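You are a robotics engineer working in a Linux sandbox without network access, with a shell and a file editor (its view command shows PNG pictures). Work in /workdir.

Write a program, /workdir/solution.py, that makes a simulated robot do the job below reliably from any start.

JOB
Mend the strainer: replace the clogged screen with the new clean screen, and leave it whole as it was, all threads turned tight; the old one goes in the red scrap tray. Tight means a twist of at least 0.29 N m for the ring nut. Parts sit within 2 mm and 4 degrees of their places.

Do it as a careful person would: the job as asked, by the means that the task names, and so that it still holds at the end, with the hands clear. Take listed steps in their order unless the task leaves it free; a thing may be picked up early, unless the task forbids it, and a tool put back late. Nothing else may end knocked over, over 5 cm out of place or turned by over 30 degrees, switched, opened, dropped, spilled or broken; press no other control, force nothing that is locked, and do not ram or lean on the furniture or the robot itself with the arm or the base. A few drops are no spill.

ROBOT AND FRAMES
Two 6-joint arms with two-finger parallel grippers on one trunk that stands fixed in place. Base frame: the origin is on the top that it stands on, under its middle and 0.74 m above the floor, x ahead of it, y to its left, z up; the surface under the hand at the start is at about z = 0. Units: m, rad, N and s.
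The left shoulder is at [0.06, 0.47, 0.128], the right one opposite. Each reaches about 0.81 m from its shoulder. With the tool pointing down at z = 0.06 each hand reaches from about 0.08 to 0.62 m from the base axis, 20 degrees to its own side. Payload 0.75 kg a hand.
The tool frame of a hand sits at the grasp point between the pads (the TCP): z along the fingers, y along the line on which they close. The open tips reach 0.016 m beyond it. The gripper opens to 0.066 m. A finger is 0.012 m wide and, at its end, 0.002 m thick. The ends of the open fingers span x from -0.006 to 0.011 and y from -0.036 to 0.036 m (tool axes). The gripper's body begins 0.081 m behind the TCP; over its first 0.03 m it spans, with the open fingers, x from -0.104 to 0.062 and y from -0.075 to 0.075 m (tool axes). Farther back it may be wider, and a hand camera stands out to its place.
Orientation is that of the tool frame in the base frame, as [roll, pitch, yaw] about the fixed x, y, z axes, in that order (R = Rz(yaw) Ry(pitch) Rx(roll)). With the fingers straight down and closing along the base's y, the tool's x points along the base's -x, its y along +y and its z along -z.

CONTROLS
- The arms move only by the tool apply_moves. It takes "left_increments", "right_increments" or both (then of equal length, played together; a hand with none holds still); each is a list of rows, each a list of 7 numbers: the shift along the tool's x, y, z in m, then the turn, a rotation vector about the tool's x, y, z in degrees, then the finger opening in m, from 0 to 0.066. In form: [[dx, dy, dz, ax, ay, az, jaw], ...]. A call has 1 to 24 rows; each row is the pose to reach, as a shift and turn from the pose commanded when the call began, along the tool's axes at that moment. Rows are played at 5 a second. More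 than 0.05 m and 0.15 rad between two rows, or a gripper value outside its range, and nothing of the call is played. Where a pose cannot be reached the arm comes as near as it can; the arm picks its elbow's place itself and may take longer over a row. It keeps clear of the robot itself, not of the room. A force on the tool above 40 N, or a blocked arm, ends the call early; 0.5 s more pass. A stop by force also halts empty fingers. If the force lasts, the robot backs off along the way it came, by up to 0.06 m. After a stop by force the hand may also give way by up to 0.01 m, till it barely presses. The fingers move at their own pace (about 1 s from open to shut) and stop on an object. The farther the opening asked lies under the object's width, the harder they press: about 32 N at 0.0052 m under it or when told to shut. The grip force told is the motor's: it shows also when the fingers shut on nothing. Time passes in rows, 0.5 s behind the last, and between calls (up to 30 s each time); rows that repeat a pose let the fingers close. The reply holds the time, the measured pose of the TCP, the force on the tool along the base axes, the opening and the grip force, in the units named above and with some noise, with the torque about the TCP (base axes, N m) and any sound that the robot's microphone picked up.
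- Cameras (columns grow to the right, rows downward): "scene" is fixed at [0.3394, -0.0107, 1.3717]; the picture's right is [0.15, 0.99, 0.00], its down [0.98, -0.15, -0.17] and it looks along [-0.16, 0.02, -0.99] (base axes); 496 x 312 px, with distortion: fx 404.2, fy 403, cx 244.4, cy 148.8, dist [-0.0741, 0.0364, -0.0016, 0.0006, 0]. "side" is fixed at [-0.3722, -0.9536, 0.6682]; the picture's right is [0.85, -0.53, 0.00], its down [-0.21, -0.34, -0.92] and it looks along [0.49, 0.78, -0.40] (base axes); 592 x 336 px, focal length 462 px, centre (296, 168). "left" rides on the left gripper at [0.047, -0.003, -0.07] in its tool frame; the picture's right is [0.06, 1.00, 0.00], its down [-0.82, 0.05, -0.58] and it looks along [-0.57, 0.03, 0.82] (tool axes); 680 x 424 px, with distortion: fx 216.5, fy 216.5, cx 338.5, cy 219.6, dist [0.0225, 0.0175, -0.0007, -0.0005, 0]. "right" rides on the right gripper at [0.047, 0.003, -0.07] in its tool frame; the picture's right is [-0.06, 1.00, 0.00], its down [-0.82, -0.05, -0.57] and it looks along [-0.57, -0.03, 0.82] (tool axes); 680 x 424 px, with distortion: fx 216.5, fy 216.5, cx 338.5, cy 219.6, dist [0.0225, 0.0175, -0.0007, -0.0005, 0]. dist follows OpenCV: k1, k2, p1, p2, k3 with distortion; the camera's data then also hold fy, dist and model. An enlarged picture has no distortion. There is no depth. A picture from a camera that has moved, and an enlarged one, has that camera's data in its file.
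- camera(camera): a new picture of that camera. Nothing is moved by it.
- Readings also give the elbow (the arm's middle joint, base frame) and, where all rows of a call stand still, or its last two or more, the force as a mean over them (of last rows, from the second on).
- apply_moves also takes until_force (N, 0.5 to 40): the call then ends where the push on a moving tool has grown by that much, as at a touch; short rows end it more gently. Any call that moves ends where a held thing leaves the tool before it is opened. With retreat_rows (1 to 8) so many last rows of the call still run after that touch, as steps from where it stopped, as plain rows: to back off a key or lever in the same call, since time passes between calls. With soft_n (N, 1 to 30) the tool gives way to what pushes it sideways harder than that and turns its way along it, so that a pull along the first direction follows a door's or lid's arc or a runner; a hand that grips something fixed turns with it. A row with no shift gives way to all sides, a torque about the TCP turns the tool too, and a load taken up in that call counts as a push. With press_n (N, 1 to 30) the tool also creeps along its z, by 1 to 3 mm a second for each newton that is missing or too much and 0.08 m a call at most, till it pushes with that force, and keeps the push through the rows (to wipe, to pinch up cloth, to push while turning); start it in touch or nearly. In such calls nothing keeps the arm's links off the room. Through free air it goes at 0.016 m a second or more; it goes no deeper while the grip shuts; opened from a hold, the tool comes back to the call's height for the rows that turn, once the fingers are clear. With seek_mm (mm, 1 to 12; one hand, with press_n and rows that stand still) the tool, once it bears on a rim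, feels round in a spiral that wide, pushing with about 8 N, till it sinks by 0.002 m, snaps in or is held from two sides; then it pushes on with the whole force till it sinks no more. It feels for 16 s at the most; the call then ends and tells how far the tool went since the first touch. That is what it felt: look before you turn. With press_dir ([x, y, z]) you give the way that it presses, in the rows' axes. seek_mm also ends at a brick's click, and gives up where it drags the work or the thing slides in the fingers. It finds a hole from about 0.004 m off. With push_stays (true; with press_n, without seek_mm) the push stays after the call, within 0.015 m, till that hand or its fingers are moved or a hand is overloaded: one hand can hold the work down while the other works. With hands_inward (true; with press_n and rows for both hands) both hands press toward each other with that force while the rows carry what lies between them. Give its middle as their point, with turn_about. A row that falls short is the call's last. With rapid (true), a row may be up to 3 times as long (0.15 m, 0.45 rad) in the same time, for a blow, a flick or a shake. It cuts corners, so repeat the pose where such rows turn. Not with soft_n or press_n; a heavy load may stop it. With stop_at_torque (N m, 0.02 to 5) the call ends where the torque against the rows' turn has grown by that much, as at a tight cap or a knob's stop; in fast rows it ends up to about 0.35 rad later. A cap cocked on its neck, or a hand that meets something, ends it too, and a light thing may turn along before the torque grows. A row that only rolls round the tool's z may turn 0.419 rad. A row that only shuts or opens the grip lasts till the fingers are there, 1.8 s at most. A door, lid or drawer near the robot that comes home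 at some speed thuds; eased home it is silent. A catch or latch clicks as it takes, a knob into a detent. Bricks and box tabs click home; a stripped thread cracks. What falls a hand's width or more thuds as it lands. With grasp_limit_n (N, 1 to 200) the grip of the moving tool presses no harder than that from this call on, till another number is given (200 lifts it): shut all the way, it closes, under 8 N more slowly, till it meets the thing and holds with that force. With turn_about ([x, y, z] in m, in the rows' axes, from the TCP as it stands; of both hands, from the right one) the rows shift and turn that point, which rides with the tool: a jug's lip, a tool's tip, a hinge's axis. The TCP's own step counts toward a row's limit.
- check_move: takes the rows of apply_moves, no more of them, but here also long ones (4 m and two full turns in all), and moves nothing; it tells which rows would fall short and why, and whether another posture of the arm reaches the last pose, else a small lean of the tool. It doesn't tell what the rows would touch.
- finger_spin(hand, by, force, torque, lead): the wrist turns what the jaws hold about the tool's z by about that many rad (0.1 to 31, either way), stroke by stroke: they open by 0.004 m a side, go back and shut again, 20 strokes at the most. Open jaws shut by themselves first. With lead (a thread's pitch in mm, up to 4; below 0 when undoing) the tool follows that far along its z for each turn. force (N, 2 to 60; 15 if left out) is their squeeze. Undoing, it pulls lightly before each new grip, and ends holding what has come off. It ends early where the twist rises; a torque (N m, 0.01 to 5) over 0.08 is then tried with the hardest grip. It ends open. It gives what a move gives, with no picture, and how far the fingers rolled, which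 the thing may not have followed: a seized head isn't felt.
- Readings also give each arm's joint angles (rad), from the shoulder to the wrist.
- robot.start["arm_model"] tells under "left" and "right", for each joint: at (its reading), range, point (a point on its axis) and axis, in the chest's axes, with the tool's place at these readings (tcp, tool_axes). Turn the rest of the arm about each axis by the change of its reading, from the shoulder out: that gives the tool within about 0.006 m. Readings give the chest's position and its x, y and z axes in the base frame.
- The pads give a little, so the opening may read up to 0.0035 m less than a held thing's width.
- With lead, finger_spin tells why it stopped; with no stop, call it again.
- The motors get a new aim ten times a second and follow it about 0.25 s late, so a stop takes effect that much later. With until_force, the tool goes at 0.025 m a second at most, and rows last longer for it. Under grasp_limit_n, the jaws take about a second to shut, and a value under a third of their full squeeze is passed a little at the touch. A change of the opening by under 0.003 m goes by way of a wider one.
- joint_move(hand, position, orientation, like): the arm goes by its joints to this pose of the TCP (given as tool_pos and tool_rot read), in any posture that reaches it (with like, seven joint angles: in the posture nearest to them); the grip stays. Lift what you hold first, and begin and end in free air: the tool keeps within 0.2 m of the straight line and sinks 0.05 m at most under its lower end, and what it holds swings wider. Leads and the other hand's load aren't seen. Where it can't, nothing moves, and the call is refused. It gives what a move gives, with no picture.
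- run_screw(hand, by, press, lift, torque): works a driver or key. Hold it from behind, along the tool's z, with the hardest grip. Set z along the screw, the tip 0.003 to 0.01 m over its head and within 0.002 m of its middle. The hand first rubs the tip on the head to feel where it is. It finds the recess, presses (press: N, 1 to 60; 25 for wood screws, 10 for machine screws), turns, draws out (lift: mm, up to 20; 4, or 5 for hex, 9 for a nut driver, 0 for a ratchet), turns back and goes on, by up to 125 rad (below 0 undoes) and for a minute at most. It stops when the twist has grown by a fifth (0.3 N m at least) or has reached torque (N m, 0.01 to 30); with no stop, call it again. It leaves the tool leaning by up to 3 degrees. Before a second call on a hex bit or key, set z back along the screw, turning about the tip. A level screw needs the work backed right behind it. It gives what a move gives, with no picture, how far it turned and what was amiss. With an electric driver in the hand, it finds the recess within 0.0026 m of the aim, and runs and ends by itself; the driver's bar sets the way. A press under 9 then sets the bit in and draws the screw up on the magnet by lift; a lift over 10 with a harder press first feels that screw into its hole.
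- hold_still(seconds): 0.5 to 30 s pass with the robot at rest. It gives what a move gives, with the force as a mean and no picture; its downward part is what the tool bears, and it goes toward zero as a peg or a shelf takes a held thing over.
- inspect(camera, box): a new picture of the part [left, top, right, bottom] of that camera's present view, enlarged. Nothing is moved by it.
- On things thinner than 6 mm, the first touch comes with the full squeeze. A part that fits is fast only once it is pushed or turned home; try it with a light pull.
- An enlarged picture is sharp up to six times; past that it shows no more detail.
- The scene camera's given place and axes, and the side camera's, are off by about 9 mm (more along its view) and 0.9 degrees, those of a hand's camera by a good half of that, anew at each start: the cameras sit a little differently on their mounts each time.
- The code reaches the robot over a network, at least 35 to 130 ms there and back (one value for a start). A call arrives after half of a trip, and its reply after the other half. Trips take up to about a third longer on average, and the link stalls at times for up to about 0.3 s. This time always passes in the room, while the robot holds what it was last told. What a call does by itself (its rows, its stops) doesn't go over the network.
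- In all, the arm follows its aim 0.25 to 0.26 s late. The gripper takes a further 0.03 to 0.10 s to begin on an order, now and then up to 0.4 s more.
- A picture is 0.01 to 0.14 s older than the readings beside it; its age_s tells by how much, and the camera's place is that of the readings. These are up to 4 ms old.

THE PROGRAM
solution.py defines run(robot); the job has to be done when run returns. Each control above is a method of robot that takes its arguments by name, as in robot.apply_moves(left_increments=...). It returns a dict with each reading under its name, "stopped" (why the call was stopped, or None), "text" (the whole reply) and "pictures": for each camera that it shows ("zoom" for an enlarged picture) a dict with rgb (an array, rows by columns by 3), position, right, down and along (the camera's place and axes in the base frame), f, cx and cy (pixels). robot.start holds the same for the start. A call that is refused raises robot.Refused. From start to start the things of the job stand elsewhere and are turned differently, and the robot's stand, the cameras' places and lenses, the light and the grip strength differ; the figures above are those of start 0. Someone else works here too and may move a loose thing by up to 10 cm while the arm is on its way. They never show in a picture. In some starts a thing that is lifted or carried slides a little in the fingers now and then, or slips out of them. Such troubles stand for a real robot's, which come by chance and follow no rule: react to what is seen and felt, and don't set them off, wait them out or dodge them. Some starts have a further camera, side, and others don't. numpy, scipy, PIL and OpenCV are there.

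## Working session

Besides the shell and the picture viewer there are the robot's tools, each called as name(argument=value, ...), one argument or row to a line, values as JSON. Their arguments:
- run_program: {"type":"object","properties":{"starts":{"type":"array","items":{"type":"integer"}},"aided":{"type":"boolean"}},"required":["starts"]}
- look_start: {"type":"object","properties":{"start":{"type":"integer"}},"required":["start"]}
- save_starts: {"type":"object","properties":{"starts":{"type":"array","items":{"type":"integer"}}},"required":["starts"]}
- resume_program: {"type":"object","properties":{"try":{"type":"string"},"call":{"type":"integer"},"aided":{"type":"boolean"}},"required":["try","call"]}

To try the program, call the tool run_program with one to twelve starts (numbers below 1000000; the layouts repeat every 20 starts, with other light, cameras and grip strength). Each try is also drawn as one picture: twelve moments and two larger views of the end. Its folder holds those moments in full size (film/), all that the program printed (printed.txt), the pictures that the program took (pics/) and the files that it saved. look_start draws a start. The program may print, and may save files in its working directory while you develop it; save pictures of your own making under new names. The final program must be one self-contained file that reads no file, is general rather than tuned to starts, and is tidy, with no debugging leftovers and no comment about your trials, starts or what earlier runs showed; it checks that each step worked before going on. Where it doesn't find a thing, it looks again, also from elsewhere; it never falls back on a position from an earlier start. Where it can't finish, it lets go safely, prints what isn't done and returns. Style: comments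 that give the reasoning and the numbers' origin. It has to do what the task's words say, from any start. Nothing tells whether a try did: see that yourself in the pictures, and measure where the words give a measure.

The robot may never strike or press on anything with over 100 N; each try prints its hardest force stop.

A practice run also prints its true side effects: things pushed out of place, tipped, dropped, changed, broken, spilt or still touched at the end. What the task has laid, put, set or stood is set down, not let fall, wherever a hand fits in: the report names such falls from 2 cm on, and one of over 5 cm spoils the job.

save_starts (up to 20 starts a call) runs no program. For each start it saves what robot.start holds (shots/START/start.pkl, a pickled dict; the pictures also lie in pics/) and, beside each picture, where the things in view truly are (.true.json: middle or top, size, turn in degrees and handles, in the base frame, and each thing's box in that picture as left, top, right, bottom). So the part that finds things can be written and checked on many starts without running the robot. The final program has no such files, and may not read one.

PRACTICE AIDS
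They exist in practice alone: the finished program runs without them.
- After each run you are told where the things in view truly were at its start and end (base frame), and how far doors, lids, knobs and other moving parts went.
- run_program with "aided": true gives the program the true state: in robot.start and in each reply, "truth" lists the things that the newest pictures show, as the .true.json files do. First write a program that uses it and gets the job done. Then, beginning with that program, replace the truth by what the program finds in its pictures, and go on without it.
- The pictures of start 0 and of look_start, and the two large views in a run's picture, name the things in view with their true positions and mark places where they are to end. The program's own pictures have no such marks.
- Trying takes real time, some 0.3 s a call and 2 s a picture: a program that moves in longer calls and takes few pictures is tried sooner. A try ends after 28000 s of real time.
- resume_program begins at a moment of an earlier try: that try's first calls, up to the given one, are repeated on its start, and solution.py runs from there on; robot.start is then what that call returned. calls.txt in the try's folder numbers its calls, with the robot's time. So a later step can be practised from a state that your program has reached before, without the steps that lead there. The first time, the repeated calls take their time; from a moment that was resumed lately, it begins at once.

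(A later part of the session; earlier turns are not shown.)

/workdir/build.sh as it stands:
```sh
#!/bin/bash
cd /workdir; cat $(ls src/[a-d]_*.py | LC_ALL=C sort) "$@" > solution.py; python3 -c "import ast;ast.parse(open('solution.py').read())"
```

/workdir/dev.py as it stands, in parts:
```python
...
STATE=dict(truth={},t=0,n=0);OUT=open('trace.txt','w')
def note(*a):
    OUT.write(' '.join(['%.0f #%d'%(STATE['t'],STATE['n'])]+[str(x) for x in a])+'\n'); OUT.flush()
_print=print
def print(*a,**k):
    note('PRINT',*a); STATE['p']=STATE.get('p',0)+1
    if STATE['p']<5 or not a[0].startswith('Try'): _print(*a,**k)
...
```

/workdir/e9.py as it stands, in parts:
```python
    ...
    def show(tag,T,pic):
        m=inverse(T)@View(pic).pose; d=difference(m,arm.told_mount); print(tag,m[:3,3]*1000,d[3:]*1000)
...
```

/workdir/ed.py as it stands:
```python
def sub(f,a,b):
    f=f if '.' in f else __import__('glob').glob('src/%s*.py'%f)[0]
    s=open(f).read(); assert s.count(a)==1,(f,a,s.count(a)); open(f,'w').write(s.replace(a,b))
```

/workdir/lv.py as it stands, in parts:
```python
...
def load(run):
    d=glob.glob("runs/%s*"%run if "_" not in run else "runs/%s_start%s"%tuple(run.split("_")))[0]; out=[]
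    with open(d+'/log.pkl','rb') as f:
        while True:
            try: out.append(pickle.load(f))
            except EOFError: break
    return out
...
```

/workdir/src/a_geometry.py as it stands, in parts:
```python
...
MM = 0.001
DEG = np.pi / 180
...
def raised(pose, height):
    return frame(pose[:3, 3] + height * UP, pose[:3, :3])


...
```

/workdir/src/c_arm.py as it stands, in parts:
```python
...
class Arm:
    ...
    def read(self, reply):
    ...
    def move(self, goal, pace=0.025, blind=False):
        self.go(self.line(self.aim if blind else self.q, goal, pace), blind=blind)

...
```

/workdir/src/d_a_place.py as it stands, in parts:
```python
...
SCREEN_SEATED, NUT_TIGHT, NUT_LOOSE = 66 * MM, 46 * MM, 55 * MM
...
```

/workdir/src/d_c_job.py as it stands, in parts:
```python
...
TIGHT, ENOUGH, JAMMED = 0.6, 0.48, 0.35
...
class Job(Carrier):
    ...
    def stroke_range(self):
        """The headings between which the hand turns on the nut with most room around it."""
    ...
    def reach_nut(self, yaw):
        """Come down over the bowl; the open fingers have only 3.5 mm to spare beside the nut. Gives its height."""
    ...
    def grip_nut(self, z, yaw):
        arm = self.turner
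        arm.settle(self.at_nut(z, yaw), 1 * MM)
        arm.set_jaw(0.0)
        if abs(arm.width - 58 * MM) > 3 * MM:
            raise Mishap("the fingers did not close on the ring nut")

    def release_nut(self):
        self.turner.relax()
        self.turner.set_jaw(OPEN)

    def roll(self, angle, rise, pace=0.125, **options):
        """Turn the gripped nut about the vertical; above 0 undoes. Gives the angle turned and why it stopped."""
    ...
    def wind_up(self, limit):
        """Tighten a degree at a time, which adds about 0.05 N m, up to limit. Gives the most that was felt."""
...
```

```bash
cd /workdir && cat > /tmp/e.py <<'EOF'
from ed import sub
sub('a_geo', '''from functools import cached_property
''', '''"""Mend the strainer: swap its clogged screen for the clean one and turn the ring nut tight again.

The parts fit within 2 mm, but the arms and cameras lie several millimetres and degrees off their
readings. So each hand's camera is first placed by its own fingers, and each arm by the eight screws
of the strainer's plate, which are sighted again before every fine move. Loose things are found by
colour and measured by their outlines, on the bench and in the fingers.

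The steps: undo the nut, set the bowl aside with the nut on it, put the clogged screen in the tray,
seat the clean one, put the bowl back and tighten the nut. Each is checked by sight or feel. After
a mishap the hands are freed, and the job goes on from what the cameras then show.
"""
from functools import cached_property
''')
sub('c_arm', '''            stop = self.reply["stopped"] or "out of reach" in self.reply["text"] and "it would meet the robot itself"
''', '''            stop = self.reply["stopped"] or ("out of reach" if "out of reach" in self.reply["text"] else None)
''')
sub('d_c', '''        self.scrapped = self.seated = self.tight = False
''', '''        self.scrapped = self.seated = self.tight = False
        self.twist = 0.0                # the torque read at the last tightening
''')
sub('d_c', '''            torque = self.wind_up(TIGHT if z < NUT_TIGHT + 3 * MM else JAMMED) if stop else 0.0
''', '''            self.twist = self.wind_up(TIGHT if z < NUT_TIGHT + 3 * MM else JAMMED) if stop else 0.0
''')
sub('d_c', '''                if torque >= ENOUGH:''', '''                if self.twist >= ENOUGH:''')
sub('d_c', '''            elif torque >= JAMMED or''', '''            elif self.twist >= JAMMED or''')
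sub('d_c', '''            except Mishap as mishap:
''', '''            except (Mishap, self.robot.Refused) as mishap:
''')
sub('d_c', '''        print("Done: the clean screen is in, the nut is tight and the clogged screen is in the tray.")
    except (Failed, robot.Refused) as failure:
''', '''        print(f"Done: the clean screen is in, the nut is tight ({job.twist:.2f} N m read), the old screen is scrapped.")
    except Exception as failure:        # whatever it is, the hands still have to let go
''')
EOF
python3 /tmp/e.py; cat > loose.py <<'EOF'


# dev: break-loose torque before and after the job
def breakaway(j,tag):
    a=j.turner; low,_=j.stroke_range(); z=j.reach_nut(low); j.grip_nut(z,low); T=[]
    for _ in range(22):
        j.roll(1*DEG,0.0); a.read(j.robot.hold_still(seconds=0.6)); T.append(-a.reply[a.side+'_wrist_torque'][2])
    j.release_nut(); a.move(raised(a.pose,0.07),pace=0.012); _print(tag,'peak',max(T),'free',T[-3:]); note('BREAK',tag,T)
_un=Job.unscrew; _ca=Job.clear_away
def un(j):
    if 'b0' not in STATE: STATE['b0']=1; breakaway(j,'before')
    _un(j)
def ca(j):
    _ca(j); breakaway(j,'after')
Job.unscrew=un; Job.clear_away=ca
EOF
./build.sh dev.py loose.py; awk 'length>120' src/*.py
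```

```text
(no output)
```

run_program(
  starts=[42,46,53],
  aided=true,
)

```text
start 42: the program ran to its end; ended at 817 s after 473 calls; force stops 0; side effects: none; picture: runs/033_start42/film.png
truly, at the start (base frame, m): clean screen middle [0.103, 0.044, 0.028], turned -46.0 degrees; strainer bowl middle [0.2, 0.08, 0.071], turned -90.0 degrees; ring nut middle [0.2, 0.08, 0.046], turned -90.0 degrees; clogged screen middle [0.2, 0.08, 0.066], turned -90.0 degrees; red scrap tray top [0.35, -0.21, 0.004], turned -93.0 degrees; leaflet middle [0.476, 0.137, 0.133], turned -86.0 degrees; scrap tray middle [0.35, -0.21, 0.018], turned -93.0 degrees; descaler tub middle [0.585, -0.165, 0.048], turned -99.0 degrees; spring tub middle [0.51, -0.37, 0.03], turned -106.0 degrees; sealant bottle middle [0.445, 0.44, 0.051], turned -77.0 degrees; gaskets carton middle [0.605, -0.29, 0.025], turned -93.0 degrees; oil bottle middle [0.57, 0.395, 0.061], turned -79.0 degrees; washer tub middle [0.495, -0.46, 0.022], turned -109.0 degrees
truly, at the end (base frame, m): clean screen middle [0.201, 0.08, 0.066], turned 119.0 degrees; strainer bowl middle [0.2, 0.079, 0.071], turned 91.0 degrees; ring nut middle [0.2, 0.08, 0.046], turned 4.0 degrees; clogged screen middle [0.353, -0.21, 0.032], turned -75.0 degrees; red scrap tray top [0.35, -0.21, 0.004], turned -93.0 degrees; scrap tray middle [0.35, -0.21, 0.018], turned -93.0 degrees; sealant bottle middle [0.445, 0.44, 0.051], turned -77.0 degrees; leaflet middle [0.476, 0.137, 0.133], turned -86.0 degrees; spring tub middle [0.51, -0.37, 0.03], turned -106.0 degrees; o-ring tub middle [0.44, 0.525, 0.028], turned -74.0 degrees; washer tub middle [0.495, -0.46, 0.022], turned -109.0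 degrees
before peak 0.43 free [0.02, 0.04, 0.14]
after peak 0.48 free [0.01, -0.0, -0.0]
Done: the clean screen is in, the nut is tight (0.60 N m read), the old screen is scrapped.

start 46: the program ran to its end; ended at 833 s after 487 calls; force stops 0; side effects: none; picture: runs/033_start46/film.png
truly, at the start (base frame, m): clean screen middle [0.278, -0.011, 0.028], turned 174.0 degrees; strainer bowl middle [0.2, 0.08, 0.071], turned -90.0 degrees; ring nut middle [0.2, 0.08, 0.046], turned -90.0 degrees; clogged screen middle [0.2, 0.08, 0.066], turned -90.0 degrees; red scrap tray top [0.35, -0.21, 0.004], turned -93.0 degrees; leaflet middle [0.477, 0.121, 0.133], turned -105.0 degrees; scrap tray middle [0.35, -0.21, 0.018], turned -93.0 degrees; sealant bottle middle [0.445, 0.44, 0.051], turned -77.0 degrees; oil bottle middle [0.57, 0.395, 0.061], turned -79.0 degrees; descaler tub middle [0.585, -0.165, 0.048], turned -99.0 degrees; spring tub middle [0.51, -0.37, 0.03], turned -106.0 degrees
truly, at the end (base frame, m): clean screen middle [0.2, 0.08, 0.066], turned 9.0 degrees; strainer bowl middle [0.2, 0.08, 0.071], turned 91.0 degrees; ring nut middle [0.2, 0.08, 0.046], turned 2.0 degrees; clogged screen middle [0.353, -0.211, 0.032], turned -61.0 degrees; red scrap tray top [0.35, -0.21, 0.004], turned -93.0 degrees; scrap tray middle [0.35, -0.21, 0.018], turned -93.0 degrees; sealant bottle middle [0.445, 0.44, 0.051], turned -77.0 degrees; leaflet middle [0.477, 0.121, 0.133], turned -105.0 degrees; spring tub middle [0.51, -0.37, 0.03], turned -106.0 degrees; o-ring tub middle [0.44, 0.525, 0.028], turned -74.0 degrees; washer tub middle [0.495, -0.46, 0.022], turned -109.0 degrees
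before peak 0.29 free [0.09, 0.12, 0.14]
after peak 0.56 free [0.04, 0.17, 0.05]
Done: the clean screen is in, the nut is tight (0.66 N m read), the old screen is scrapped.

start 53: the program ran to its end; ended at 843 s after 486 calls; force stops 0; side effects: none; picture: runs/033_start53/film.png
truly, at the start (base frame, m): clean screen middle [0.136, -0.089, 0.028], turned -123.0 degrees; strainer bowl middle [0.15, 0.03, 0.071], turned -90.0 degrees; ring nut middle [0.15, 0.03, 0.046], turned -90.0 degrees; clogged screen middle [0.15, 0.03, 0.066], turned -90.0 degrees; red scrap tray top [0.155, -0.212, 0.004], turned -103.0 degrees; leaflet middle [0.371, 0.096, 0.133], turned -93.0 degrees; scrap tray middle [0.155, -0.212, 0.018], turned -103.0 degrees; descaler tub middle [0.535, -0.215, 0.048], turned -99.0 degrees; spring tub middle [0.46, -0.42, 0.03], turned -106.0 degrees; gaskets carton middle [0.555, -0.34, 0.025], turned -93.0 degrees; sealant bottle middle [0.395, 0.39, 0.051], turned -77.0 degrees; washer tub middle [0.445, -0.51, 0.022], turned -109.0 degrees
truly, at the end (base frame, m): clean screen middle [0.15, 0.03, 0.066], turned 179.0 degrees; strainer bowl middle [0.15, 0.029, 0.071], turned 90.0 degrees; ring nut middle [0.15, 0.03, 0.046], turned 24.0 degrees; clogged screen middle [0.156, -0.211, 0.032], turned -90.0 degrees; red scrap tray top [0.155, -0.212, 0.004], turned -103.0 degrees; scrap tray middle [0.155, -0.212, 0.018], turned -103.0 degrees; leaflet middle [0.371, 0.096, 0.133], turned -93.0 degrees; sealant bottle middle [0.395, 0.39, 0.051], turned -77.0 degrees; o-ring tub middle [0.39, 0.475, 0.028], turned -74.0 degrees; spring tub middle [0.46, -0.42, 0.03], turned -106.0 degrees; washer tub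 middle [0.445, -0.51, 0.022], turned -109.0 degrees; grease tin middle [0.38, 0.57, 0.024], turned -71.0 degrees; descaler tub middle [0.535, -0.215, 0.048], turned -99.0 degrees
before peak 0.31 free [0.06, 0.09, 0.15]
after peak 0.51 free [0.17, 0.03, -0.06]
Done: the clean screen is in, the nut is tight (0.62 N m read), the old screen is scrapped.
```

```bash
cd /workdir && ./build.sh dev.py
```

```text
(no output)
```

run_program(
  starts=[1003,1004,1005,1007,1008,1009,1010,1011,1012,1014,1015,1016],
)

```text
start 1003: the program ran to its end; ended at 719 s after 392 calls; force stops 0; side effects: none; picture: runs/034_start1003/film.png
truly, at the start (base frame, m): clean screen middle [0.189, -0.199, 0.028], turned -10.0 degrees; strainer bowl middle [0.15, 0.03, 0.071], turned -90.0 degrees; ring nut middle [0.15, 0.03, 0.046], turned -90.0 degrees; clogged screen middle [0.15, 0.03, 0.066], turned -90.0 degrees; red scrap tray top [0.3, -0.26, 0.004], turned -93.0 degrees; o-ring tub middle [0.39, 0.475, 0.028], turned -74.0 degrees; sealant bottle middle [0.395, 0.39, 0.051], turned -77.0 degrees; scrap tray middle [0.3, -0.26, 0.018], turned -93.0 degrees; grease tin middle [0.38, 0.57, 0.024], turned -71.0 degrees; returns carton middle [0.525, 0.5, 0.05], turned -93.0 degrees; spring tub middle [0.46, -0.42, 0.03], turned -106.0 degrees; oil bottle middle [0.52, 0.345, 0.061], turned -79.0 degrees; descaler tub middle [0.535, -0.215, 0.048], turned -99.0 degrees; washer tub middle [0.445, -0.51, 0.022], turned -109.0 degrees; gaskets carton middle [0.555, -0.34, 0.025], turned -93.0 degrees; hose tails carton middle [0.55, -0.49, 0.03], turned -86.0 degrees
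truly, at the end (base frame, m): clean screen middle [0.15, 0.03, 0.066], turned -174.0 degrees; strainer bowl middle [0.15, 0.03, 0.071], turned 90.0 degrees; ring nut middle [0.15, 0.03, 0.046], turned -44.0 degrees; clogged screen middle [0.302, -0.26, 0.032], turned 60.0 degrees; red scrap tray top [0.3, -0.26, 0.004], turned -93.0 degrees; scrap tray middle [0.3, -0.26, 0.018], turned -93.0 degrees; sealant bottle middle [0.395, 0.39, 0.051], turned -77.0 degrees; o-ring tub middle [0.39, 0.475, 0.028], turned -74.0 degrees; leaflet middle [0.402, 0.056, 0.133], turned -91.0 degrees; spring tub middle [0.46, -0.42, 0.03], turned -106.0 degrees; oil bottle middle [0.52, 0.345, 0.061], turned -79.0 degrees; grease tin middle [0.38, 0.57, 0.024], turned -71.0 degrees; washer tub middle [0.445, -0.51, 0.022], turned -109.0 degrees; descaler tub middle [0.535, -0.215, 0.048], turned -99.0 degrees
Done: the clean screen is in, the nut is tight (0.62 N m read), the old screen is scrapped.

start 1004: the program ran to its end; ended at 714 s after 426 calls; force stops 0; side effects: none; picture: runs/034_start1004/film.png
truly, at the start (base frame, m): clean screen middle [0.155, -0.116, 0.028], turned 64.0 degrees; strainer bowl middle [0.2, 0.08, 0.071], turned -90.0 degrees; ring nut middle [0.2, 0.08, 0.046], turned -90.0 degrees; clogged screen middle [0.2, 0.08, 0.066], turned -90.0 degrees; red scrap tray top [0.35, -0.21, 0.004], turned -93.0 degrees; leaflet middle [0.483, 0.119, 0.133], turned -88.0 degrees; scrap tray middle [0.35, -0.21, 0.018], turned -93.0 degrees; descaler tub middle [0.585, -0.165, 0.048], turned -99.0 degrees; spring tub middle [0.51, -0.37, 0.03], turned -106.0 degrees; gaskets carton middle [0.605, -0.29, 0.025], turned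 -93.0 degrees; sealant bottle middle [0.445, 0.44, 0.051], turned -77.0 degrees; oil bottle middle [0.57, 0.395, 0.061], turned -79.0 degrees; washer tub middle [0.495, -0.46, 0.022], turned -109.0 degrees
truly, at the end (base frame, m): clean screen middle [0.2, 0.08, 0.066], turned -92.0 degrees; strainer bowl middle [0.2, 0.08, 0.071], turned 88.0 degrees; ring nut middle [0.2, 0.08, 0.046], turned -10.0 degrees; clogged screen middle [0.352, -0.21, 0.032], turned -29.0 degrees; red scrap tray top [0.35, -0.21, 0.004], turned -93.0 degrees; scrap tray middle [0.35, -0.21, 0.018], turned -93.0 degrees; sealant bottle middle [0.445, 0.44, 0.051], turned -77.0 degrees; leaflet middle [0.483, 0.119, 0.133], turned -88.0 degrees; spring tub middle [0.51, -0.37, 0.03], turned -106.0 degrees; o-ring tub middle [0.44, 0.525, 0.028], turned -74.0 degrees; washer tub middle [0.495, -0.46, 0.022], turned -109.0 degrees
Trying again: the clean screen is no longer where it was.
Done: the clean screen is in, the nut is tight (0.68 N m read), the old screen is scrapped.

start 1005: the program ran to its end; ended at 689 s after 384 calls; force stops 0; side effects: none; picture: runs/034_start1005/film.png
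truly, at the start (base frame, m): clean screen middle [0.117, -0.081, 0.028], turned -134.0 degrees; strainer bowl middle [0.2, 0.03, 0.071], turned -90.0 degrees; ring nut middle [0.2, 0.03, 0.046], turned -90.0 degrees; clogged screen middle [0.2, 0.03, 0.066], turned -90.0 degrees; red scrap tray top [0.35, -0.26, 0.004], turned -93.0 degrees; leaflet middle [0.355, 0.079, 0.133], turned -88.0 degrees; scrap tray middle [0.35, -0.26, 0.018], turned -93.0 degrees; descaler tub middle [0.585, -0.215, 0.048], turned -99.0 degrees; spring tub middle [0.51, -0.42, 0.03], turned -106.0 degrees; gaskets carton middle [0.605, -0.34, 0.025], turned -93.0 degrees
truly, at the end (base frame, m): clean screen middle [0.2, 0.03, 0.066], turned 62.0 degrees; strainer bowl middle [0.2, 0.03, 0.071], turned -91.0 degrees; ring nut middle [0.2, 0.03, 0.046], turned 167.0 degrees; clogged screen middle [0.348, -0.258, 0.032], turned 30.0 degrees; red scrap tray top [0.35, -0.26, 0.004], turned -93.0 degrees; scrap tray middle [0.35, -0.26, 0.018], turned -93.0 degrees; leaflet middle [0.355, 0.079, 0.133], turned -88.0 degrees; sealant bottle middle [0.445, 0.39, 0.051], turned -77.0 degrees; o-ring tub middle [0.44, 0.475, 0.028], turned -74.0 degrees; spring tub middle [0.51, -0.42, 0.03], turned -106.0 degrees; grease tin middle [0.43, 0.57, 0.024], turned -71.0 degrees
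Trying again: the clean screen is no longer where it was.
Done: the clean screen is in, the nut is tight (0.62 N m read), the old screen is scrapped.

start 1007: the program ran to its end; ended at 685 s after 357 calls; force stops 0; side effects: none; picture: runs/034_start1007/film.png
truly, at the start (base frame, m): clean screen middle [0.15, -0.126, 0.028], turned -91.0 degrees; strainer bowl middle [0.2, 0.08, 0.071], turned -90.0 degrees; ring nut middle [0.2, 0.08, 0.046], turned -90.0 degrees; clogged screen middle [0.2, 0.08, 0.066], turned -90.0 degrees; red scrap tray top [0.35, -0.21, 0.004], turned -93.0 degrees; leaflet middle [0.413, 0.121, 0.133], turned -95.0 degrees; scrap tray middle [0.35, -0.21, 0.018], turned -93.0 degrees; spring tub middle [0.51, -0.37, 0.03], turned -106.0 degrees; descaler tub middle [0.585, -0.165, 0.048], turned -99.0 degrees; gaskets carton middle [0.605, -0.29, 0.025], turned -93.0 degrees; washer tub middle [0.495, -0.46, 0.022], turned -109.0 degrees; hose tails carton middle [0.6, -0.44, 0.03], turned -86.0 degrees; sealant bottle middle [0.445, 0.44, 0.051], turned -77.0 degrees
truly, at the end (base frame, m): clean screen middle [0.2, 0.08, 0.066], turned 149.0 degrees; strainer bowl middle [0.2, 0.08, 0.071], turned -90.0 degrees; ring nut middle [0.2, 0.08, 0.046], turned 151.0 degrees; clogged screen middle [0.352, -0.213, 0.032], turned 0.0 degrees; red scrap tray top [0.35, -0.21, 0.004], turned -93.0 degrees; scrap tray middle [0.35, -0.21, 0.018], turned -93.0 degrees; leaflet middle [0.413, 0.121, 0.133], turned -95.0 degrees; sealant bottle middle [0.445, 0.44, 0.051], turned -77.0 degrees; spring tub middle [0.51, -0.37, 0.03], turned -106.0 degrees; o-ring tub middle [0.44, 0.525, 0.028], turned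 -74.0 degrees; washer tub middle [0.495, -0.46, 0.022], turned -109.0 degrees
Done: the clean screen is in, the nut is tight (0.60 N m read), the old screen is scrapped.

start 1008: the program ran to its end; ended at 751 s after 428 calls; force stops 0; side effects: none; picture: runs/034_start1008/film.png
truly, at the start (base frame, m): clean screen middle [0.099, -0.02, 0.028], turned -94.0 degrees; strainer bowl middle [0.2, 0.08, 0.071], turned -90.0 degrees; ring nut middle [0.2, 0.08, 0.046], turned -90.0 degrees; clogged screen middle [0.2, 0.08, 0.066], turned -90.0 degrees; red scrap tray top [0.35, -0.21, 0.004], turned -93.0 degrees; leaflet middle [0.385, 0.178, 0.133], turned -98.0 degrees; scrap tray middle [0.35, -0.21, 0.018], turned -93.0 degrees; descaler tub middle [0.585, -0.165, 0.048], turned -99.0 degrees; spring tub middle [0.51, -0.37, 0.03], turned -106.0 degrees; sealant bottle middle [0.445, 0.44, 0.051], turned -77.0 degrees; gaskets carton middle [0.605, -0.29, 0.025], turned -93.0 degrees; oil bottle middle [0.57, 0.395, 0.061], turned -79.0 degrees; washer tub middle [0.495, -0.46, 0.022], turned -109.0 degrees
truly, at the end (base frame, m): clean screen middle [0.2, 0.08, 0.066], turned -49.0 degrees; strainer bowl middle [0.2, 0.08, 0.071], turned 90.0 degrees; ring nut middle [0.2, 0.08, 0.046], turned -78.0 degrees; clogged screen middle [0.349, -0.209, 0.032], turned -16.0 degrees; red scrap tray top [0.35, -0.21, 0.004], turned -93.0 degrees; leaflet middle [0.385, 0.178, 0.133], turned -98.0 degrees; scrap tray middle [0.35, -0.21, 0.018], turned -93.0 degrees; sealant bottle middle [0.445, 0.44, 0.051], turned -77.0 degrees; spring tub middle [0.51, -0.37, 0.03], turned -106.0 degrees; o-ring tub middle [0.44, 0.525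, 0.028], turned -74.0 degrees; washer tub middle [0.495, -0.46, 0.022], turned -109.0 degrees
Done: the clean screen is in, the nut is tight (0.71 N m read), the old screen is scrapped.

start 1009: the program ran to its end; ended at 690 s after 366 calls; force stops 0; side effects: none; picture: runs/034_start1009/film.png
truly, at the start (base frame, m): clean screen middle [0.047, 0.092, 0.028], turned -39.0 degrees; strainer bowl middle [0.2, 0.08, 0.071], turned -90.0 degrees; ring nut middle [0.2, 0.08, 0.046], turned -90.0 degrees; clogged screen middle [0.2, 0.08, 0.066], turned -90.0 degrees; red scrap tray top [0.35, -0.21, 0.004], turned -93.0 degrees; leaflet middle [0.385, 0.132, 0.133], turned -100.0 degrees; scrap tray middle [0.35, -0.21, 0.018], turned -93.0 degrees; descaler tub middle [0.585, -0.165, 0.048], turned -99.0 degrees; sealant bottle middle [0.445, 0.44, 0.051], turned -77.0 degrees; spring tub middle [0.51, -0.37, 0.03], turned -106.0 degrees; gaskets carton middle [0.605, -0.29, 0.025], turned -93.0 degrees; oil bottle middle [0.57, 0.395, 0.061], turned -79.0 degrees; o-ring tub middle [0.44, 0.525, 0.028], turned -74.0 degrees; washer tub middle [0.495, -0.46, 0.022], turned -109.0 degrees
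truly, at the end (base frame, m): clean screen middle [0.2, 0.08, 0.066], turned 61.0 degrees; strainer bowl middle [0.2, 0.08, 0.071], turned 88.0 degrees; ring nut middle [0.2, 0.08, 0.046], turned -29.0 degrees; clogged screen middle [0.349, -0.21, 0.032], turned -14.0 degrees; red scrap tray top [0.35, -0.21, 0.004], turned -93.0 degrees; leaflet middle [0.385, 0.132, 0.133], turned -100.0 degrees; scrap tray middle [0.35, -0.21, 0.018], turned -93.0 degrees; sealant bottle middle [0.445, 0.44, 0.051], turned -77.0 degrees; spring tub middle [0.51, -0.37, 0.03], turned -106.0 degrees; o-ring tub middle [0.44, 0.525, 0.028], turned -74.0 degrees; washer tub middle [0.495, -0.46, 0.022], turned -109.0 degrees; oil bottle middle [0.57, 0.395, 0.061], turned -79.0 degrees
Done: the clean screen is in, the nut is tight (0.67 N m read), the old screen is scrapped.

start 1010: the program ran to its end; ended at 710 s after 374 calls; force stops 0; side effects: none; picture: runs/034_start1010/film.png
truly, at the start (base frame, m): clean screen middle [0.322, 0.081, 0.028], turned -107.0 degrees; strainer bowl middle [0.2, 0.08, 0.071], turned -90.0 degrees; ring nut middle [0.2, 0.08, 0.046], turned -90.0 degrees; clogged screen middle [0.2, 0.08, 0.066], turned -90.0 degrees; red scrap tray top [0.35, -0.21, 0.004], turned -93.0 degrees; scrap tray middle [0.35, -0.21, 0.018], turned -93.0 degrees; leaflet middle [0.505, 0.11, 0.133], turned -87.0 degrees; descaler tub middle [0.585, -0.165, 0.048], turned -99.0 degrees; spring tub middle [0.51, -0.37, 0.03], turned -106.0 degrees; sealant bottle middle [0.445, 0.44, 0.051], turned -77.0 degrees; gaskets carton middle [0.605, -0.29, 0.025], turned -93.0 degrees; oil bottle middle [0.57, 0.395, 0.061], turned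 -79.0 degrees; washer tub middle [0.495, -0.46, 0.022], turned -109.0 degrees; o-ring tub middle [0.44, 0.525, 0.028], turned -74.0 degrees
truly, at the end (base frame, m): clean screen middle [0.2, 0.08, 0.066], turned 88.0 degrees; strainer bowl middle [0.2, 0.079, 0.071], turned -90.0 degrees; ring nut middle [0.2, 0.08, 0.046], turned 136.0 degrees; clogged screen middle [0.351, -0.21, 0.032], turned -60.0 degrees; red scrap tray top [0.35, -0.21, 0.004], turned -93.0 degrees; scrap tray middle [0.35, -0.21, 0.018], turned -93.0 degrees; sealant bottle middle [0.445, 0.44, 0.051], turned -77.0 degrees; spring tub middle [0.51, -0.37, 0.03], turned -106.0 degrees; leaflet middle [0.505, 0.11, 0.133], turned -87.0 degrees; o-ring tub middle [0.44, 0.525, 0.028], turned -74.0 degrees; washer tub middle [0.495, -0.46, 0.022], turned -109.0 degrees
Done: the clean screen is in, the nut is tight (0.61 N m read), the old screen is scrapped.

start 1011: the program ran to its end; ended at 669 s after 378 calls; force stops 0; side effects: none; picture: runs/034_start1011/film.png
truly, at the start (base frame, m): clean screen middle [0.174, -0.013, 0.028], turned 156.0 degrees; strainer bowl middle [0.1, 0.08, 0.071], turned -90.0 degrees; ring nut middle [0.1, 0.08, 0.046], turned -90.0 degrees; clogged screen middle [0.1, 0.08, 0.066], turned -90.0 degrees; red scrap tray top [0.124, -0.144, 0.004], turned -158.0 degrees; leaflet middle [0.318, 0.171, 0.133], turned -88.0 degrees; scrap tray middle [0.124, -0.144, 0.018], turned -158.0 degrees; descaler tub middle [0.485, -0.165, 0.048], turned -99.0 degrees; sealant bottle middle [0.345, 0.44, 0.051], turned -77.0 degrees; gaskets carton middle [0.505, -0.29, 0.025], turned -93.0 degrees; spring tub middle [0.41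, -0.37, 0.03], turned -106.0 degrees; o-ring tub middle [0.34, 0.525, 0.028], turned -74.0 degrees
truly, at the end (base frame, m): clean screen middle [0.1, 0.08, 0.066], turned -141.0 degrees; strainer bowl middle [0.1, 0.08, 0.071], turned 90.0 degrees; ring nut middle [0.1, 0.08, 0.046], turned -13.0 degrees; clogged screen middle [0.127, -0.143, 0.032], turned 179.0 degrees; red scrap tray top [0.124, -0.143, 0.004], turned -158.0 degrees; leaflet middle [0.318, 0.171, 0.133], turned -88.0 degrees; sealant bottle middle [0.345, 0.44, 0.051], turned -77.0 degrees; scrap tray middle [0.124, -0.143, 0.018], turned -158.0 degrees; spring tub middle [0.41, -0.37, 0.03], turned -106.0 degrees; washer tub middle [0.395, -0.46, 0.022], turned -109.0 degrees; o-ring tub middle [0.34, 0.525, 0.028], turned -74.0 degrees; descaler tub middle [0.485, -0.165, 0.048], turned -99.0 degrees; gaskets carton middle [0.505, -0.29, 0.025], turned -93.0 degrees; hose tails carton middle [0.5, -0.44, 0.03], turned -86.0 degrees; grease tin middle [0.33, 0.62, 0.024], turned -71.0 degrees
Trying again: the clean screen is no longer where it was.
Done: the clean screen is in, the nut is tight (0.63 N m read), the old screen is scrapped.

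start 1012: the program ran to its end; ended at 668 s after 381 calls; force stops 0; side effects: none; picture: runs/034_start1012/film.png
truly, at the start (base frame, m): clean screen middle [0.145, -0.005, 0.028], turned 131.0 degrees; strainer bowl middle [0.3, 0.08, 0.071], turned -90.0 degrees; ring nut middle [0.3, 0.08, 0.046], turned -90.0 degrees; clogged screen middle [0.3, 0.08, 0.066], turned -90.0 degrees; red scrap tray top [0.366, -0.151, 0.004], turned -121.0 degrees; scrap tray middle [0.366, -0.151, 0.018], turned -121.0 degrees; leaflet middle [0.596, 0.112, 0.133], turned -84.0 degrees; descaler tub middle [0.685, -0.165, 0.048], turned -99.0 degrees; spring tub middle [0.61, -0.37, 0.03], turned -106.0 degrees; sealant bottle middle [0.545, 0.44, 0.051], turned -77.0 degrees
truly, at the end (base frame, m): clean screen middle [0.3, 0.08, 0.066], turned 161.0 degrees; strainer bowl middle [0.3, 0.079, 0.071], turned 88.0 degrees; ring nut middle [0.3, 0.08, 0.046], turned -51.0 degrees; clogged screen middle [0.364, -0.148, 0.032], turned 135.0 degrees; red scrap tray top [0.366, -0.151, 0.004], turned -121.0 degrees; scrap tray middle [0.366, -0.151, 0.018], turned -121.0 degrees
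Done: the clean screen is in, the nut is tight (0.63 N m read), the old screen is scrapped.

start 1014: the program ran to its end; ended at 702 s after 382 calls; force stops 0; side effects: none; picture: runs/034_start1014/film.png
truly, at the start (base frame, m): clean screen middle [0.072, 0.088, 0.028], turned 154.0 degrees; strainer bowl middle [0.2, 0.08, 0.071], turned -90.0 degrees; ring nut middle [0.2, 0.08, 0.046], turned -90.0 degrees; clogged screen middle [0.2, 0.08, 0.066], turned -90.0 degrees; red scrap tray top [0.35, -0.21, 0.004], turned -93.0 degrees; leaflet middle [0.379, 0.16, 0.133], turned -98.0 degrees; scrap tray middle [0.35, -0.21, 0.018], turned -93.0 degrees; descaler tub middle [0.585, -0.165, 0.048], turned -99.0 degrees; spring tub middle [0.51, -0.37, 0.03], turned -106.0 degrees; sealant bottle middle [0.445, 0.44, 0.051], turned -77.0 degrees; gaskets carton middle [0.605, -0.29, 0.025], turned -93.0 degrees; oil bottle middle [0.57, 0.395, 0.061], turned -79.0 degrees; washer tub middle [0.495, -0.46, 0.022], turned -109.0 degrees
truly, at the end (base frame, m): clean screen middle [0.2, 0.08, 0.066], turned -64.0 degrees; strainer bowl middle [0.2, 0.08, 0.071], turned -153.0 degrees; ring nut middle [0.2, 0.08, 0.046], turned 108.0 degrees; clogged screen middle [0.349, -0.21, 0.032], turned 0.0 degrees; red scrap tray top [0.35, -0.21, 0.004], turned -93.0 degrees; leaflet middle [0.379, 0.16, 0.133], turned -98.0 degrees; scrap tray middle [0.35, -0.21, 0.018], turned -93.0 degrees; sealant bottle middle [0.445, 0.44, 0.051], turned -77.0 degrees; spring tub middle [0.51, -0.37, 0.03], turned -106.0 degrees; o-ring tub middle [0.44, 0.525, 0.028], turned -74.0 degrees; washer tub middle [0.495, -0.46, 0.022], turned -109.0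 degrees
Trying again: the left arm was stopped: stopped in row 23 (left hand): the held thing left the tool; the commanded pose is now the measured one.
Done: the clean screen is in, the nut is tight (0.66 N m read), the old screen is scrapped.

start 1015: the program ran to its end; ended at 688 s after 385 calls; force stops 0; side effects: none; picture: runs/034_start1015/film.png
truly, at the start (base frame, m): clean screen middle [0.24, 0.136, 0.028], turned -107.0 degrees; strainer bowl middle [0.25, 0.03, 0.071], turned -90.0 degrees; ring nut middle [0.25, 0.03, 0.046], turned -90.0 degrees; clogged screen middle [0.25, 0.03, 0.066], turned -90.0 degrees; red scrap tray top [0.232, -0.119, 0.004], turned -169.0 degrees; leaflet middle [0.467, 0.043, 0.133], turned -92.0 degrees; scrap tray middle [0.232, -0.119, 0.018], turned -169.0 degrees; sealant bottle middle [0.495, 0.39, 0.051], turned -77.0 degrees; descaler tub middle [0.635, -0.215, 0.048], turned -99.0 degrees; oil bottle middle [0.62, 0.345, 0.061], turned -79.0 degrees; o-ring tub middle [0.49, 0.475, 0.028], turned -74.0 degrees; spring tub middle [0.56, -0.42, 0.03], turned -106.0 degrees
truly, at the end (base frame, m): clean screen middle [0.25, 0.03, 0.066], turned -164.0 degrees; strainer bowl middle [0.25, 0.03, 0.071], turned -91.0 degrees; ring nut middle [0.25, 0.03, 0.046], turned 134.0 degrees; clogged screen middle [0.229, -0.119, 0.032], turned 179.0 degrees; red scrap tray top [0.232, -0.119, 0.004], turned -169.0 degrees; scrap tray middle [0.232, -0.119, 0.018], turned -169.0 degrees; sealant bottle middle [0.495, 0.39, 0.051], turned -77.0 degrees; leaflet middle [0.467, 0.043, 0.133], turned -92.0 degrees; o-ring tub middle [0.49, 0.475, 0.028], turned -74.0 degrees
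Done: the clean screen is in, the nut is tight (0.60 N m read), the old screen is scrapped.

start 1016: the program ran to its end; ended at 658 s after 355 calls; force stops 0; side effects: none; picture: runs/034_start1016/film.png
truly, at the start (base frame, m): clean screen middle [0.185, -0.058, 0.028], turned 97.0 degrees; strainer bowl middle [0.2, 0.08, 0.071], turned -90.0 degrees; ring nut middle [0.2, 0.08, 0.046], turned -90.0 degrees; clogged screen middle [0.2, 0.08, 0.066], turned -90.0 degrees; red scrap tray top [0.35, -0.21, 0.004], turned -93.0 degrees; scrap tray middle [0.35, -0.21, 0.018], turned -93.0 degrees; leaflet middle [0.504, 0.128, 0.133], turned -100.0 degrees; descaler tub middle [0.585, -0.165, 0.048], turned -99.0 degrees; spring tub middle [0.51, -0.37, 0.03], turned -106.0 degrees; gaskets carton middle [0.605, -0.29, 0.025], turned -93.0 degrees; washer tub middle [0.495, -0.46, 0.022], turned -109.0 degrees; sealant bottle middle [0.445, 0.44, 0.051], turned -77.0 degrees
truly, at the end (base frame, m): clean screen middle [0.2, 0.08, 0.066], turned 82.0 degrees; strainer bowl middle [0.2, 0.08, 0.071], turned 89.0 degrees; ring nut middle [0.2, 0.08, 0.046], turned -37.0 degrees; clogged screen middle [0.351, -0.211, 0.032], turned -27.0 degrees; red scrap tray top [0.35, -0.21, 0.004], turned -93.0 degrees; scrap tray middle [0.35, -0.21, 0.018], turned -93.0 degrees; sealant bottle middle [0.445, 0.44, 0.051], turned -77.0 degrees; leaflet middle [0.504, 0.128, 0.133], turned -100.0 degrees; spring tub middle [0.51, -0.37, 0.03], turned -106.0 degrees; o-ring tub middle [0.44, 0.525, 0.028], turned -74.0 degrees; washer tub middle [0.495, -0.46, 0.022], turned -109.0 degrees
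Done: the clean screen is in, the nut is tight (0.60 N m read), the old screen is scrapped.
```

```bash
cd /workdir; grep -v "lag \|settle" runs/034_start1014/trace.txt | grep -B14 -A26 "PRINT Trying" | cut -c1-170; python3 sm.py 034 | grep -v "ring\|PRINT" | cut -c1-200
```

```text
229 #122 [28] recog scrap t [ 344.9 -228.7   18.3] 0 bad 0.05
229 #123 [29] cand clean s [[63.0, 83.0]]
229 #124 [30] recog clean s [63.9 85.3 28.3] 0 bad 0.19
238 #126 travel left [194.3  75.7 145.9] yaw -165 pitch 0 miss [-1.9  1.5 -0.5]
238 #127    sight 8 [-0.7 -0.8  0. ] [-0.2  0.2 -0.2] 
238 #127 [31] track bowl wi d [ 0.2 -0.1  0.5] [-0.   0.1  1. ] at [194.5  75.6  55.4] bad 0.04
241 #130    sight 7 [0.2 0.3 0.1] [-0.  0. -0.] 
241 #130 [32] track bowl wi d [-0. -0. -0.] [-0.1  0.1  0.4] at [194.4  75.6  55.4] bad 0.04
243 #132    sight 6 [ 0.1  0.2 -0.1] [-0.  -0.   0.1] 
243 #132 [33] track bowl wi d [-0.1 -0.1 -0.3] [-0.1  0.1  0.9] at [194.4  75.5  55. ] bad 0.07
247 #134 jaw left [194.5  75.8  85.9] yaw -165 pitch 0 w 42.1 27.3
252 #137 [34] hold bowl wi d [-0.4  0.6 -0.5] [-0.2 -0.2  0. ] at [-0.6  0.6 39.4] bad 0.05
258 #138 STOP stopped in row 23 (left hand): the held thing left the tool; the commanded pose is now the measured one
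258 #138 EXTRA {'heard': 'thud'}
258 #138 PRINT Trying again: the left arm was stopped: stopped in row 23 (left hand): the held thing left the tool; the commanded pose is now the measured one.
258 #138 == recover
263 #141 jaw left [113.6 151.7 210.8] yaw -56 pitch 1 w 66.0 0.1
265 #144 [35] cand bowl wi []
265 #145 [36] cand bowl wi [[93.0, 146.0], [-11.0, 15.0], [-41.0, -20.0]]
265 #146 [37] recog bowl wi [ 93.2 139.7   9.6] 0 bad 0.01
265 #146 == scrap_clogged
269 #147 travel left [200. 300. 300.] yaw -0 pitch 0 miss [-0.4  2.1  1.7]
273 #148 travel right [ 344.9 -228.7  150. ] yaw 40 pitch 0 miss [ 1.6 -1.8  1. ]
273 #149 [38] track scrap t d [-2.1 13.1 -1.7] [-0.   0.1  0.3] at [ 342.8 -215.6   16.6] bad 0.04
281 #151 travel right [194.3  75.7 132. ] yaw 45 pitch 15 miss [-1.2  1.4  3.1]
281 #152    sight 5 [-1.   0.  -0.4] [ 0.1 -0.  -0.1] 
281 #152 [39] track clogged d [ 0.2  0.1 -1.1] [ 0.1 -0.2  0.5] at [194.5  75.8  64.9] bad 0.15
283 #154    sight 5 [-0.  -0.4  0.3] [-0.1 -0.  -0. ] 
283 #154 [40] track clogged d [ 0.2  0.3 -0.2] [-0.  0. -0.] at [194.7  76.1  64.7] bad 0.17
289 #159    sight 4 [-0.1  0.2 -0.2] [-0.  0.  0.] 
289 #159 [41] track clogged d [-0.2 -0.2  0.5] [0.1 0.2 1. ] at [194.5  75.9  65.2] bad 0.38
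294 #162 jaw right [194.4  75.9  71.1] yaw 45 pitch 15 w 29.9 27.0
296 #164 [42] hold clogged d [ 0.4 -0.1 -0.8] [-0.2  0.1  0. ] at [ 1.9 -0.1  5. ] bad 0.23
296 #164 [43] pivot clogged d [ 0.1 -0.  -0.5] [-0.3  0.9  0. ] at [ 1.5 -0.   5.3] bad 0.23
296 #164 [44] slid clogged d [ -3.3   0.  -14.1] [-0.3  0.2  0. ] at [ 1.8 -0.   5.1] bad 0.26
308 #166 travel right [ 342.8 -215.6   97.5] yaw 135 pitch 16 miss [ 0.4  0.9 -3.2]
308 #167 [45] hold clogged d [ 0.1 -0.1  2.2] [-0.1 -0.   0. ] at [ 1.6 -0.1  7.9] bad 0.16
308 #167 [46] pivot clogged d [ 0.2 -0.2  2.1] [-0.1 -0.2  0. ] at [ 1.6 -0.2  7.9] bad 0.16
308 #167 [47] slid clogged d [ -3.9  -0.3 -11.1] [ 0.  -0.5 -0. ] at [ 1.7 -0.1  8. ] bad 0.16
308 #168 [48] overlap 0.97 [ 342.8 -215.6   16.6]
311 #171 [49] hold clogged d [ 0.1 -0.1  2.4] [-0. -0. -0.] at [ 1.5 -0.1  8.1] bad 0.01
034_start1003 t=719 cal=44 grip=24 sights<3:10/34 short=-0.6 -0.8 -0.4 0.2 wind=['0.6 0.62 turns 3.15'] travelmiss=9
   holdmax [0.8, 0.9, 1.5, 0.4, 0.2, 0.0] bad>.3: ['14:scrap=0.34', '38:scrap=0.33'] NONE: ['1:recog:bowl']
034_start1004 t=714 cal=44 grip=32 sights<3:0/37 short=-0.4 -1.4 -0.8 0.5 wind=['0.6 0.68 turns 3.04'] travelmiss=8
   holdmax [1.1, 1.0, 1.5, 0.5, 0.2, 0.1] bad>.3: [] NONE: ['6:search:', '50:track:clean', '51:recog:clean']
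034_start1005 t=689 cal=44 grip=31 sights<3:1/34 short=-0.4 3.1 -0.2 1.0 wind=['0.6 0.62 turns 3.02'] travelmiss=6
   holdmax [0.6, 0.5, 1.2, 0.3, 0.1, 0.0] bad>.3: [] NONE: ['49:track:clean', '50:recog:clean']
034_start1007 t=685 cal=44 grip=33 sights<3:0/33 short=-0.3 -4.5 3.4 -0.3 wind=['0.6 0.6 turns 3.08'] travelmiss=6
   holdmax [2.9, 0.9, 3.0, 0.4, 0.4, 0.0] bad>.3: [] NONE: []
034_start1008 t=751 cal=44 grip=26 sights<3:14/39 short=-0.6 -1.3 -0.7 0.2 wind=['0.6 0.71 turns 3.14'] travelmiss=7
   holdmax [1.5, 0.6, 1.1, 0.3, 0.2, 0.0] bad>.3: ['53:clogged=0.32'] NONE: ['6:search:', '10:search:', '11:search:']
034_start1009 t=690 cal=44 grip=34 sights<3:0/34 short=0.1 0.2 -0.1 0.2 wind=['0.6 0.67 turns 3.07'] travelmiss=6
   holdmax [1.2, 0.6, 1.4, 0.4, 0.2, 0.0] bad>.3: ['37:clogged=0.33', '38:clogged=0.31'] NONE: []
034_start1010 t=710 cal=44 grip=34 sights<3:1/33 short=-0.9 0.9 -0.4 0.3 wind=['0.6 0.61 turns 3.14'] travelmiss=7
   holdmax [2.3, 0.7, 1.4, 0.3, 0.3, 0.1] bad>.3: ['30:clean=0.48'] NONE: []
034_start1011 t=669 cal=44 grip=24 sights<3:0/32 short=-1.9 -2.9 -0.5 0.4 wind=['0.6 0.63 turns 3.05'] travelmiss=7
   holdmax [2.7, 0.7, 2.2, 0.4, 0.4, 0.0] bad>.3: ['39:clogged=0.50'] NONE: ['1:recog:bowl', '53:track:clean', '54:recog:clean']
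034_start1012 t=668 cal=44 grip=24 sights<3:5/34 short=0.3 -1.6 -0.7 0.6 wind=['0.6 0.63 turns 3.14'] travelmiss=10
   holdmax [6.9, 0.3, 4.4, 0.2, 0.8, 0.0] bad>.3: ['15:scrap=0.35', '30:scrap=0.35', '41:clogged=0.33', '44:clogged=0.32', '46:clogged=0.38'] NONE: ['9:search:', '10:search:']
034_start1014 t=702 cal=44 grip=27 sights<3:1/33 short=-0.3 -0.7 0.1 wind=['0.6 0.66 turns 3.04'] travelmiss=6
   holdmax [0.5, 0.9, 2.6, 0.4, 0.2, 0.0] bad>.3: ['11:bowl=0.32', '41:clogged=0.38'] NONE: []
    258 #138 STOP stopped in row 23 (left hand): the held thing left the tool; the commanded pose is now the measured one
    258 #138 EXTRA {'heard': 'thud'}
034_start1015 t=688 cal=44 grip=33 sights<3:2/39 short=2.2 -1.3 -0.5 0.8 wind=['0.6 0.6 turns 3.14'] travelmiss=8
   holdmax [2.1, 1.3, 1.8, 0.6, 0.3, 0.0] bad>.3: ['39:clogged=0.33'] NONE: ['10:search:', '16:track:clean']
034_start1016 t=658 cal=44 grip=34 sights<3:0/32 short=-0.8 -2.2 -0.5 0.5 wind=['0.6 0.6 turns 3.11'] travelmiss=9
   holdmax [0.7, 0.5, 1.0, 0.3, 0.2, 0.1] bad>.3: [] NONE: []
```

```bash
cd /workdir && python3 - <<'EOF'
import json,glob,pickle,numpy as np
for s in range(20):
    T={}
    for f in glob.glob(f'shots/{s}/pics/*.true.json'):
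        d=json.load(open(f)); d=d if isinstance(d,list) else d.get('things',d)
        for t in d: T[t['name']]=t
    st=pickle.load(open(f'shots/{s}/start.pkl','rb'))
    g=lambda n:(np.round(T[n]['centre'][:2],3).tolist(),T[n].get('turn_deg',T[n].get('turn'))) if n in T else None
    print(s,g('ring nut')[0] if g('ring nut') else None,'clean',g('clean screen') and g('clean screen')[0],'tray',g('scrap tray'),'leaf',g('leaflet'),'chest',np.round(st['chest position'],3).tolist())
EOF
```

```text
0 [0.2, 0.08] clean [0.196, -0.054] tray ([0.35, -0.21], None) leaf ([0.398, 0.099], None) chest [0.0, -0.0, 0.128]
1 [0.2, 0.08] clean [0.11, -0.044] tray ([0.141, -0.176], None) leaf ([0.395, 0.039], None) chest [-0.0, -0.0, 0.128]
2 [0.2, 0.08] clean [0.103, 0.044] tray ([0.35, -0.21], None) leaf ([0.476, 0.137], None) chest [-0.0, 0.0, 0.128]
3 [0.15, 0.03] clean [0.189, -0.199] tray ([0.3, -0.26], None) leaf ([0.402, 0.056], None) chest [-0.0, -0.0, 0.128]
4 [0.2, 0.08] clean [0.155, -0.116] tray ([0.35, -0.21], None) leaf ([0.483, 0.119], None) chest [-0.0, 0.0, 0.128]
5 [0.2, 0.03] clean [0.117, -0.081] tray ([0.35, -0.26], None) leaf ([0.355, 0.079], None) chest [-0.0, -0.0, 0.128]
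6 [0.2, 0.08] clean [0.278, -0.011] tray ([0.35, -0.21], None) leaf ([0.477, 0.121], None) chest [0.0, -0.0, 0.128]
7 [0.2, 0.08] clean [0.15, -0.126] tray ([0.35, -0.21], None) leaf ([0.413, 0.121], None) chest [-0.0, -0.0, 0.128]
8 [0.2, 0.08] clean [0.099, -0.02] tray ([0.35, -0.21], None) leaf ([0.385, 0.178], None) chest [-0.0, 0.0, 0.128]
9 [0.2, 0.08] clean [0.047, 0.092] tray ([0.35, -0.21], None) leaf ([0.385, 0.132], None) chest [-0.0, -0.0, 0.128]
10 [0.2, 0.08] clean [0.322, 0.081] tray ([0.35, -0.21], None) leaf ([0.505, 0.11], None) chest [0.0, 0.0, 0.128]
11 [0.1, 0.08] clean [0.174, -0.014] tray ([0.124, -0.144], None) leaf ([0.318, 0.171], None) chest [-0.0, -0.0, 0.128]
12 [0.3, 0.08] clean [0.145, -0.005] tray ([0.366, -0.151], None) leaf ([0.596, 0.112], None) chest [0.0, 0.0, 0.128]
13 [0.15, 0.03] clean [0.136, -0.089] tray ([0.155, -0.212], None) leaf ([0.371, 0.096], None) chest [0.0, -0.0, 0.128]
14 [0.2, 0.08] clean [0.072, 0.088] tray ([0.35, -0.21], None) leaf ([0.379, 0.161], None) chest [0.0, 0.0, 0.128]
15 [0.25, 0.03] clean [0.24, 0.136] tray ([0.232, -0.119], None) leaf ([0.467, 0.043], None) chest [-0.0, 0.0, 0.128]
16 [0.2, 0.08] clean [0.185, -0.058] tray ([0.35, -0.21], None) leaf ([0.504, 0.128], None) chest [0.0, -0.0, 0.128]
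17 [0.3, 0.08] clean [0.214, 0.049] tray ([0.356, -0.083], None) leaf ([0.571, 0.12], None) chest [0.0, 0.0, 0.128]
18 [0.3, 0.08] clean [0.208, -0.108] tray ([0.322, -0.131], None) leaf ([0.524, 0.175], None) chest [0.0, 0.0, 0.128]
19 [0.3, 0.08] clean [0.211, -0.177] tray ([0.45, -0.21], None) leaf ([0.594, 0.128], None) chest [0.0, -0.0, 0.128]
```

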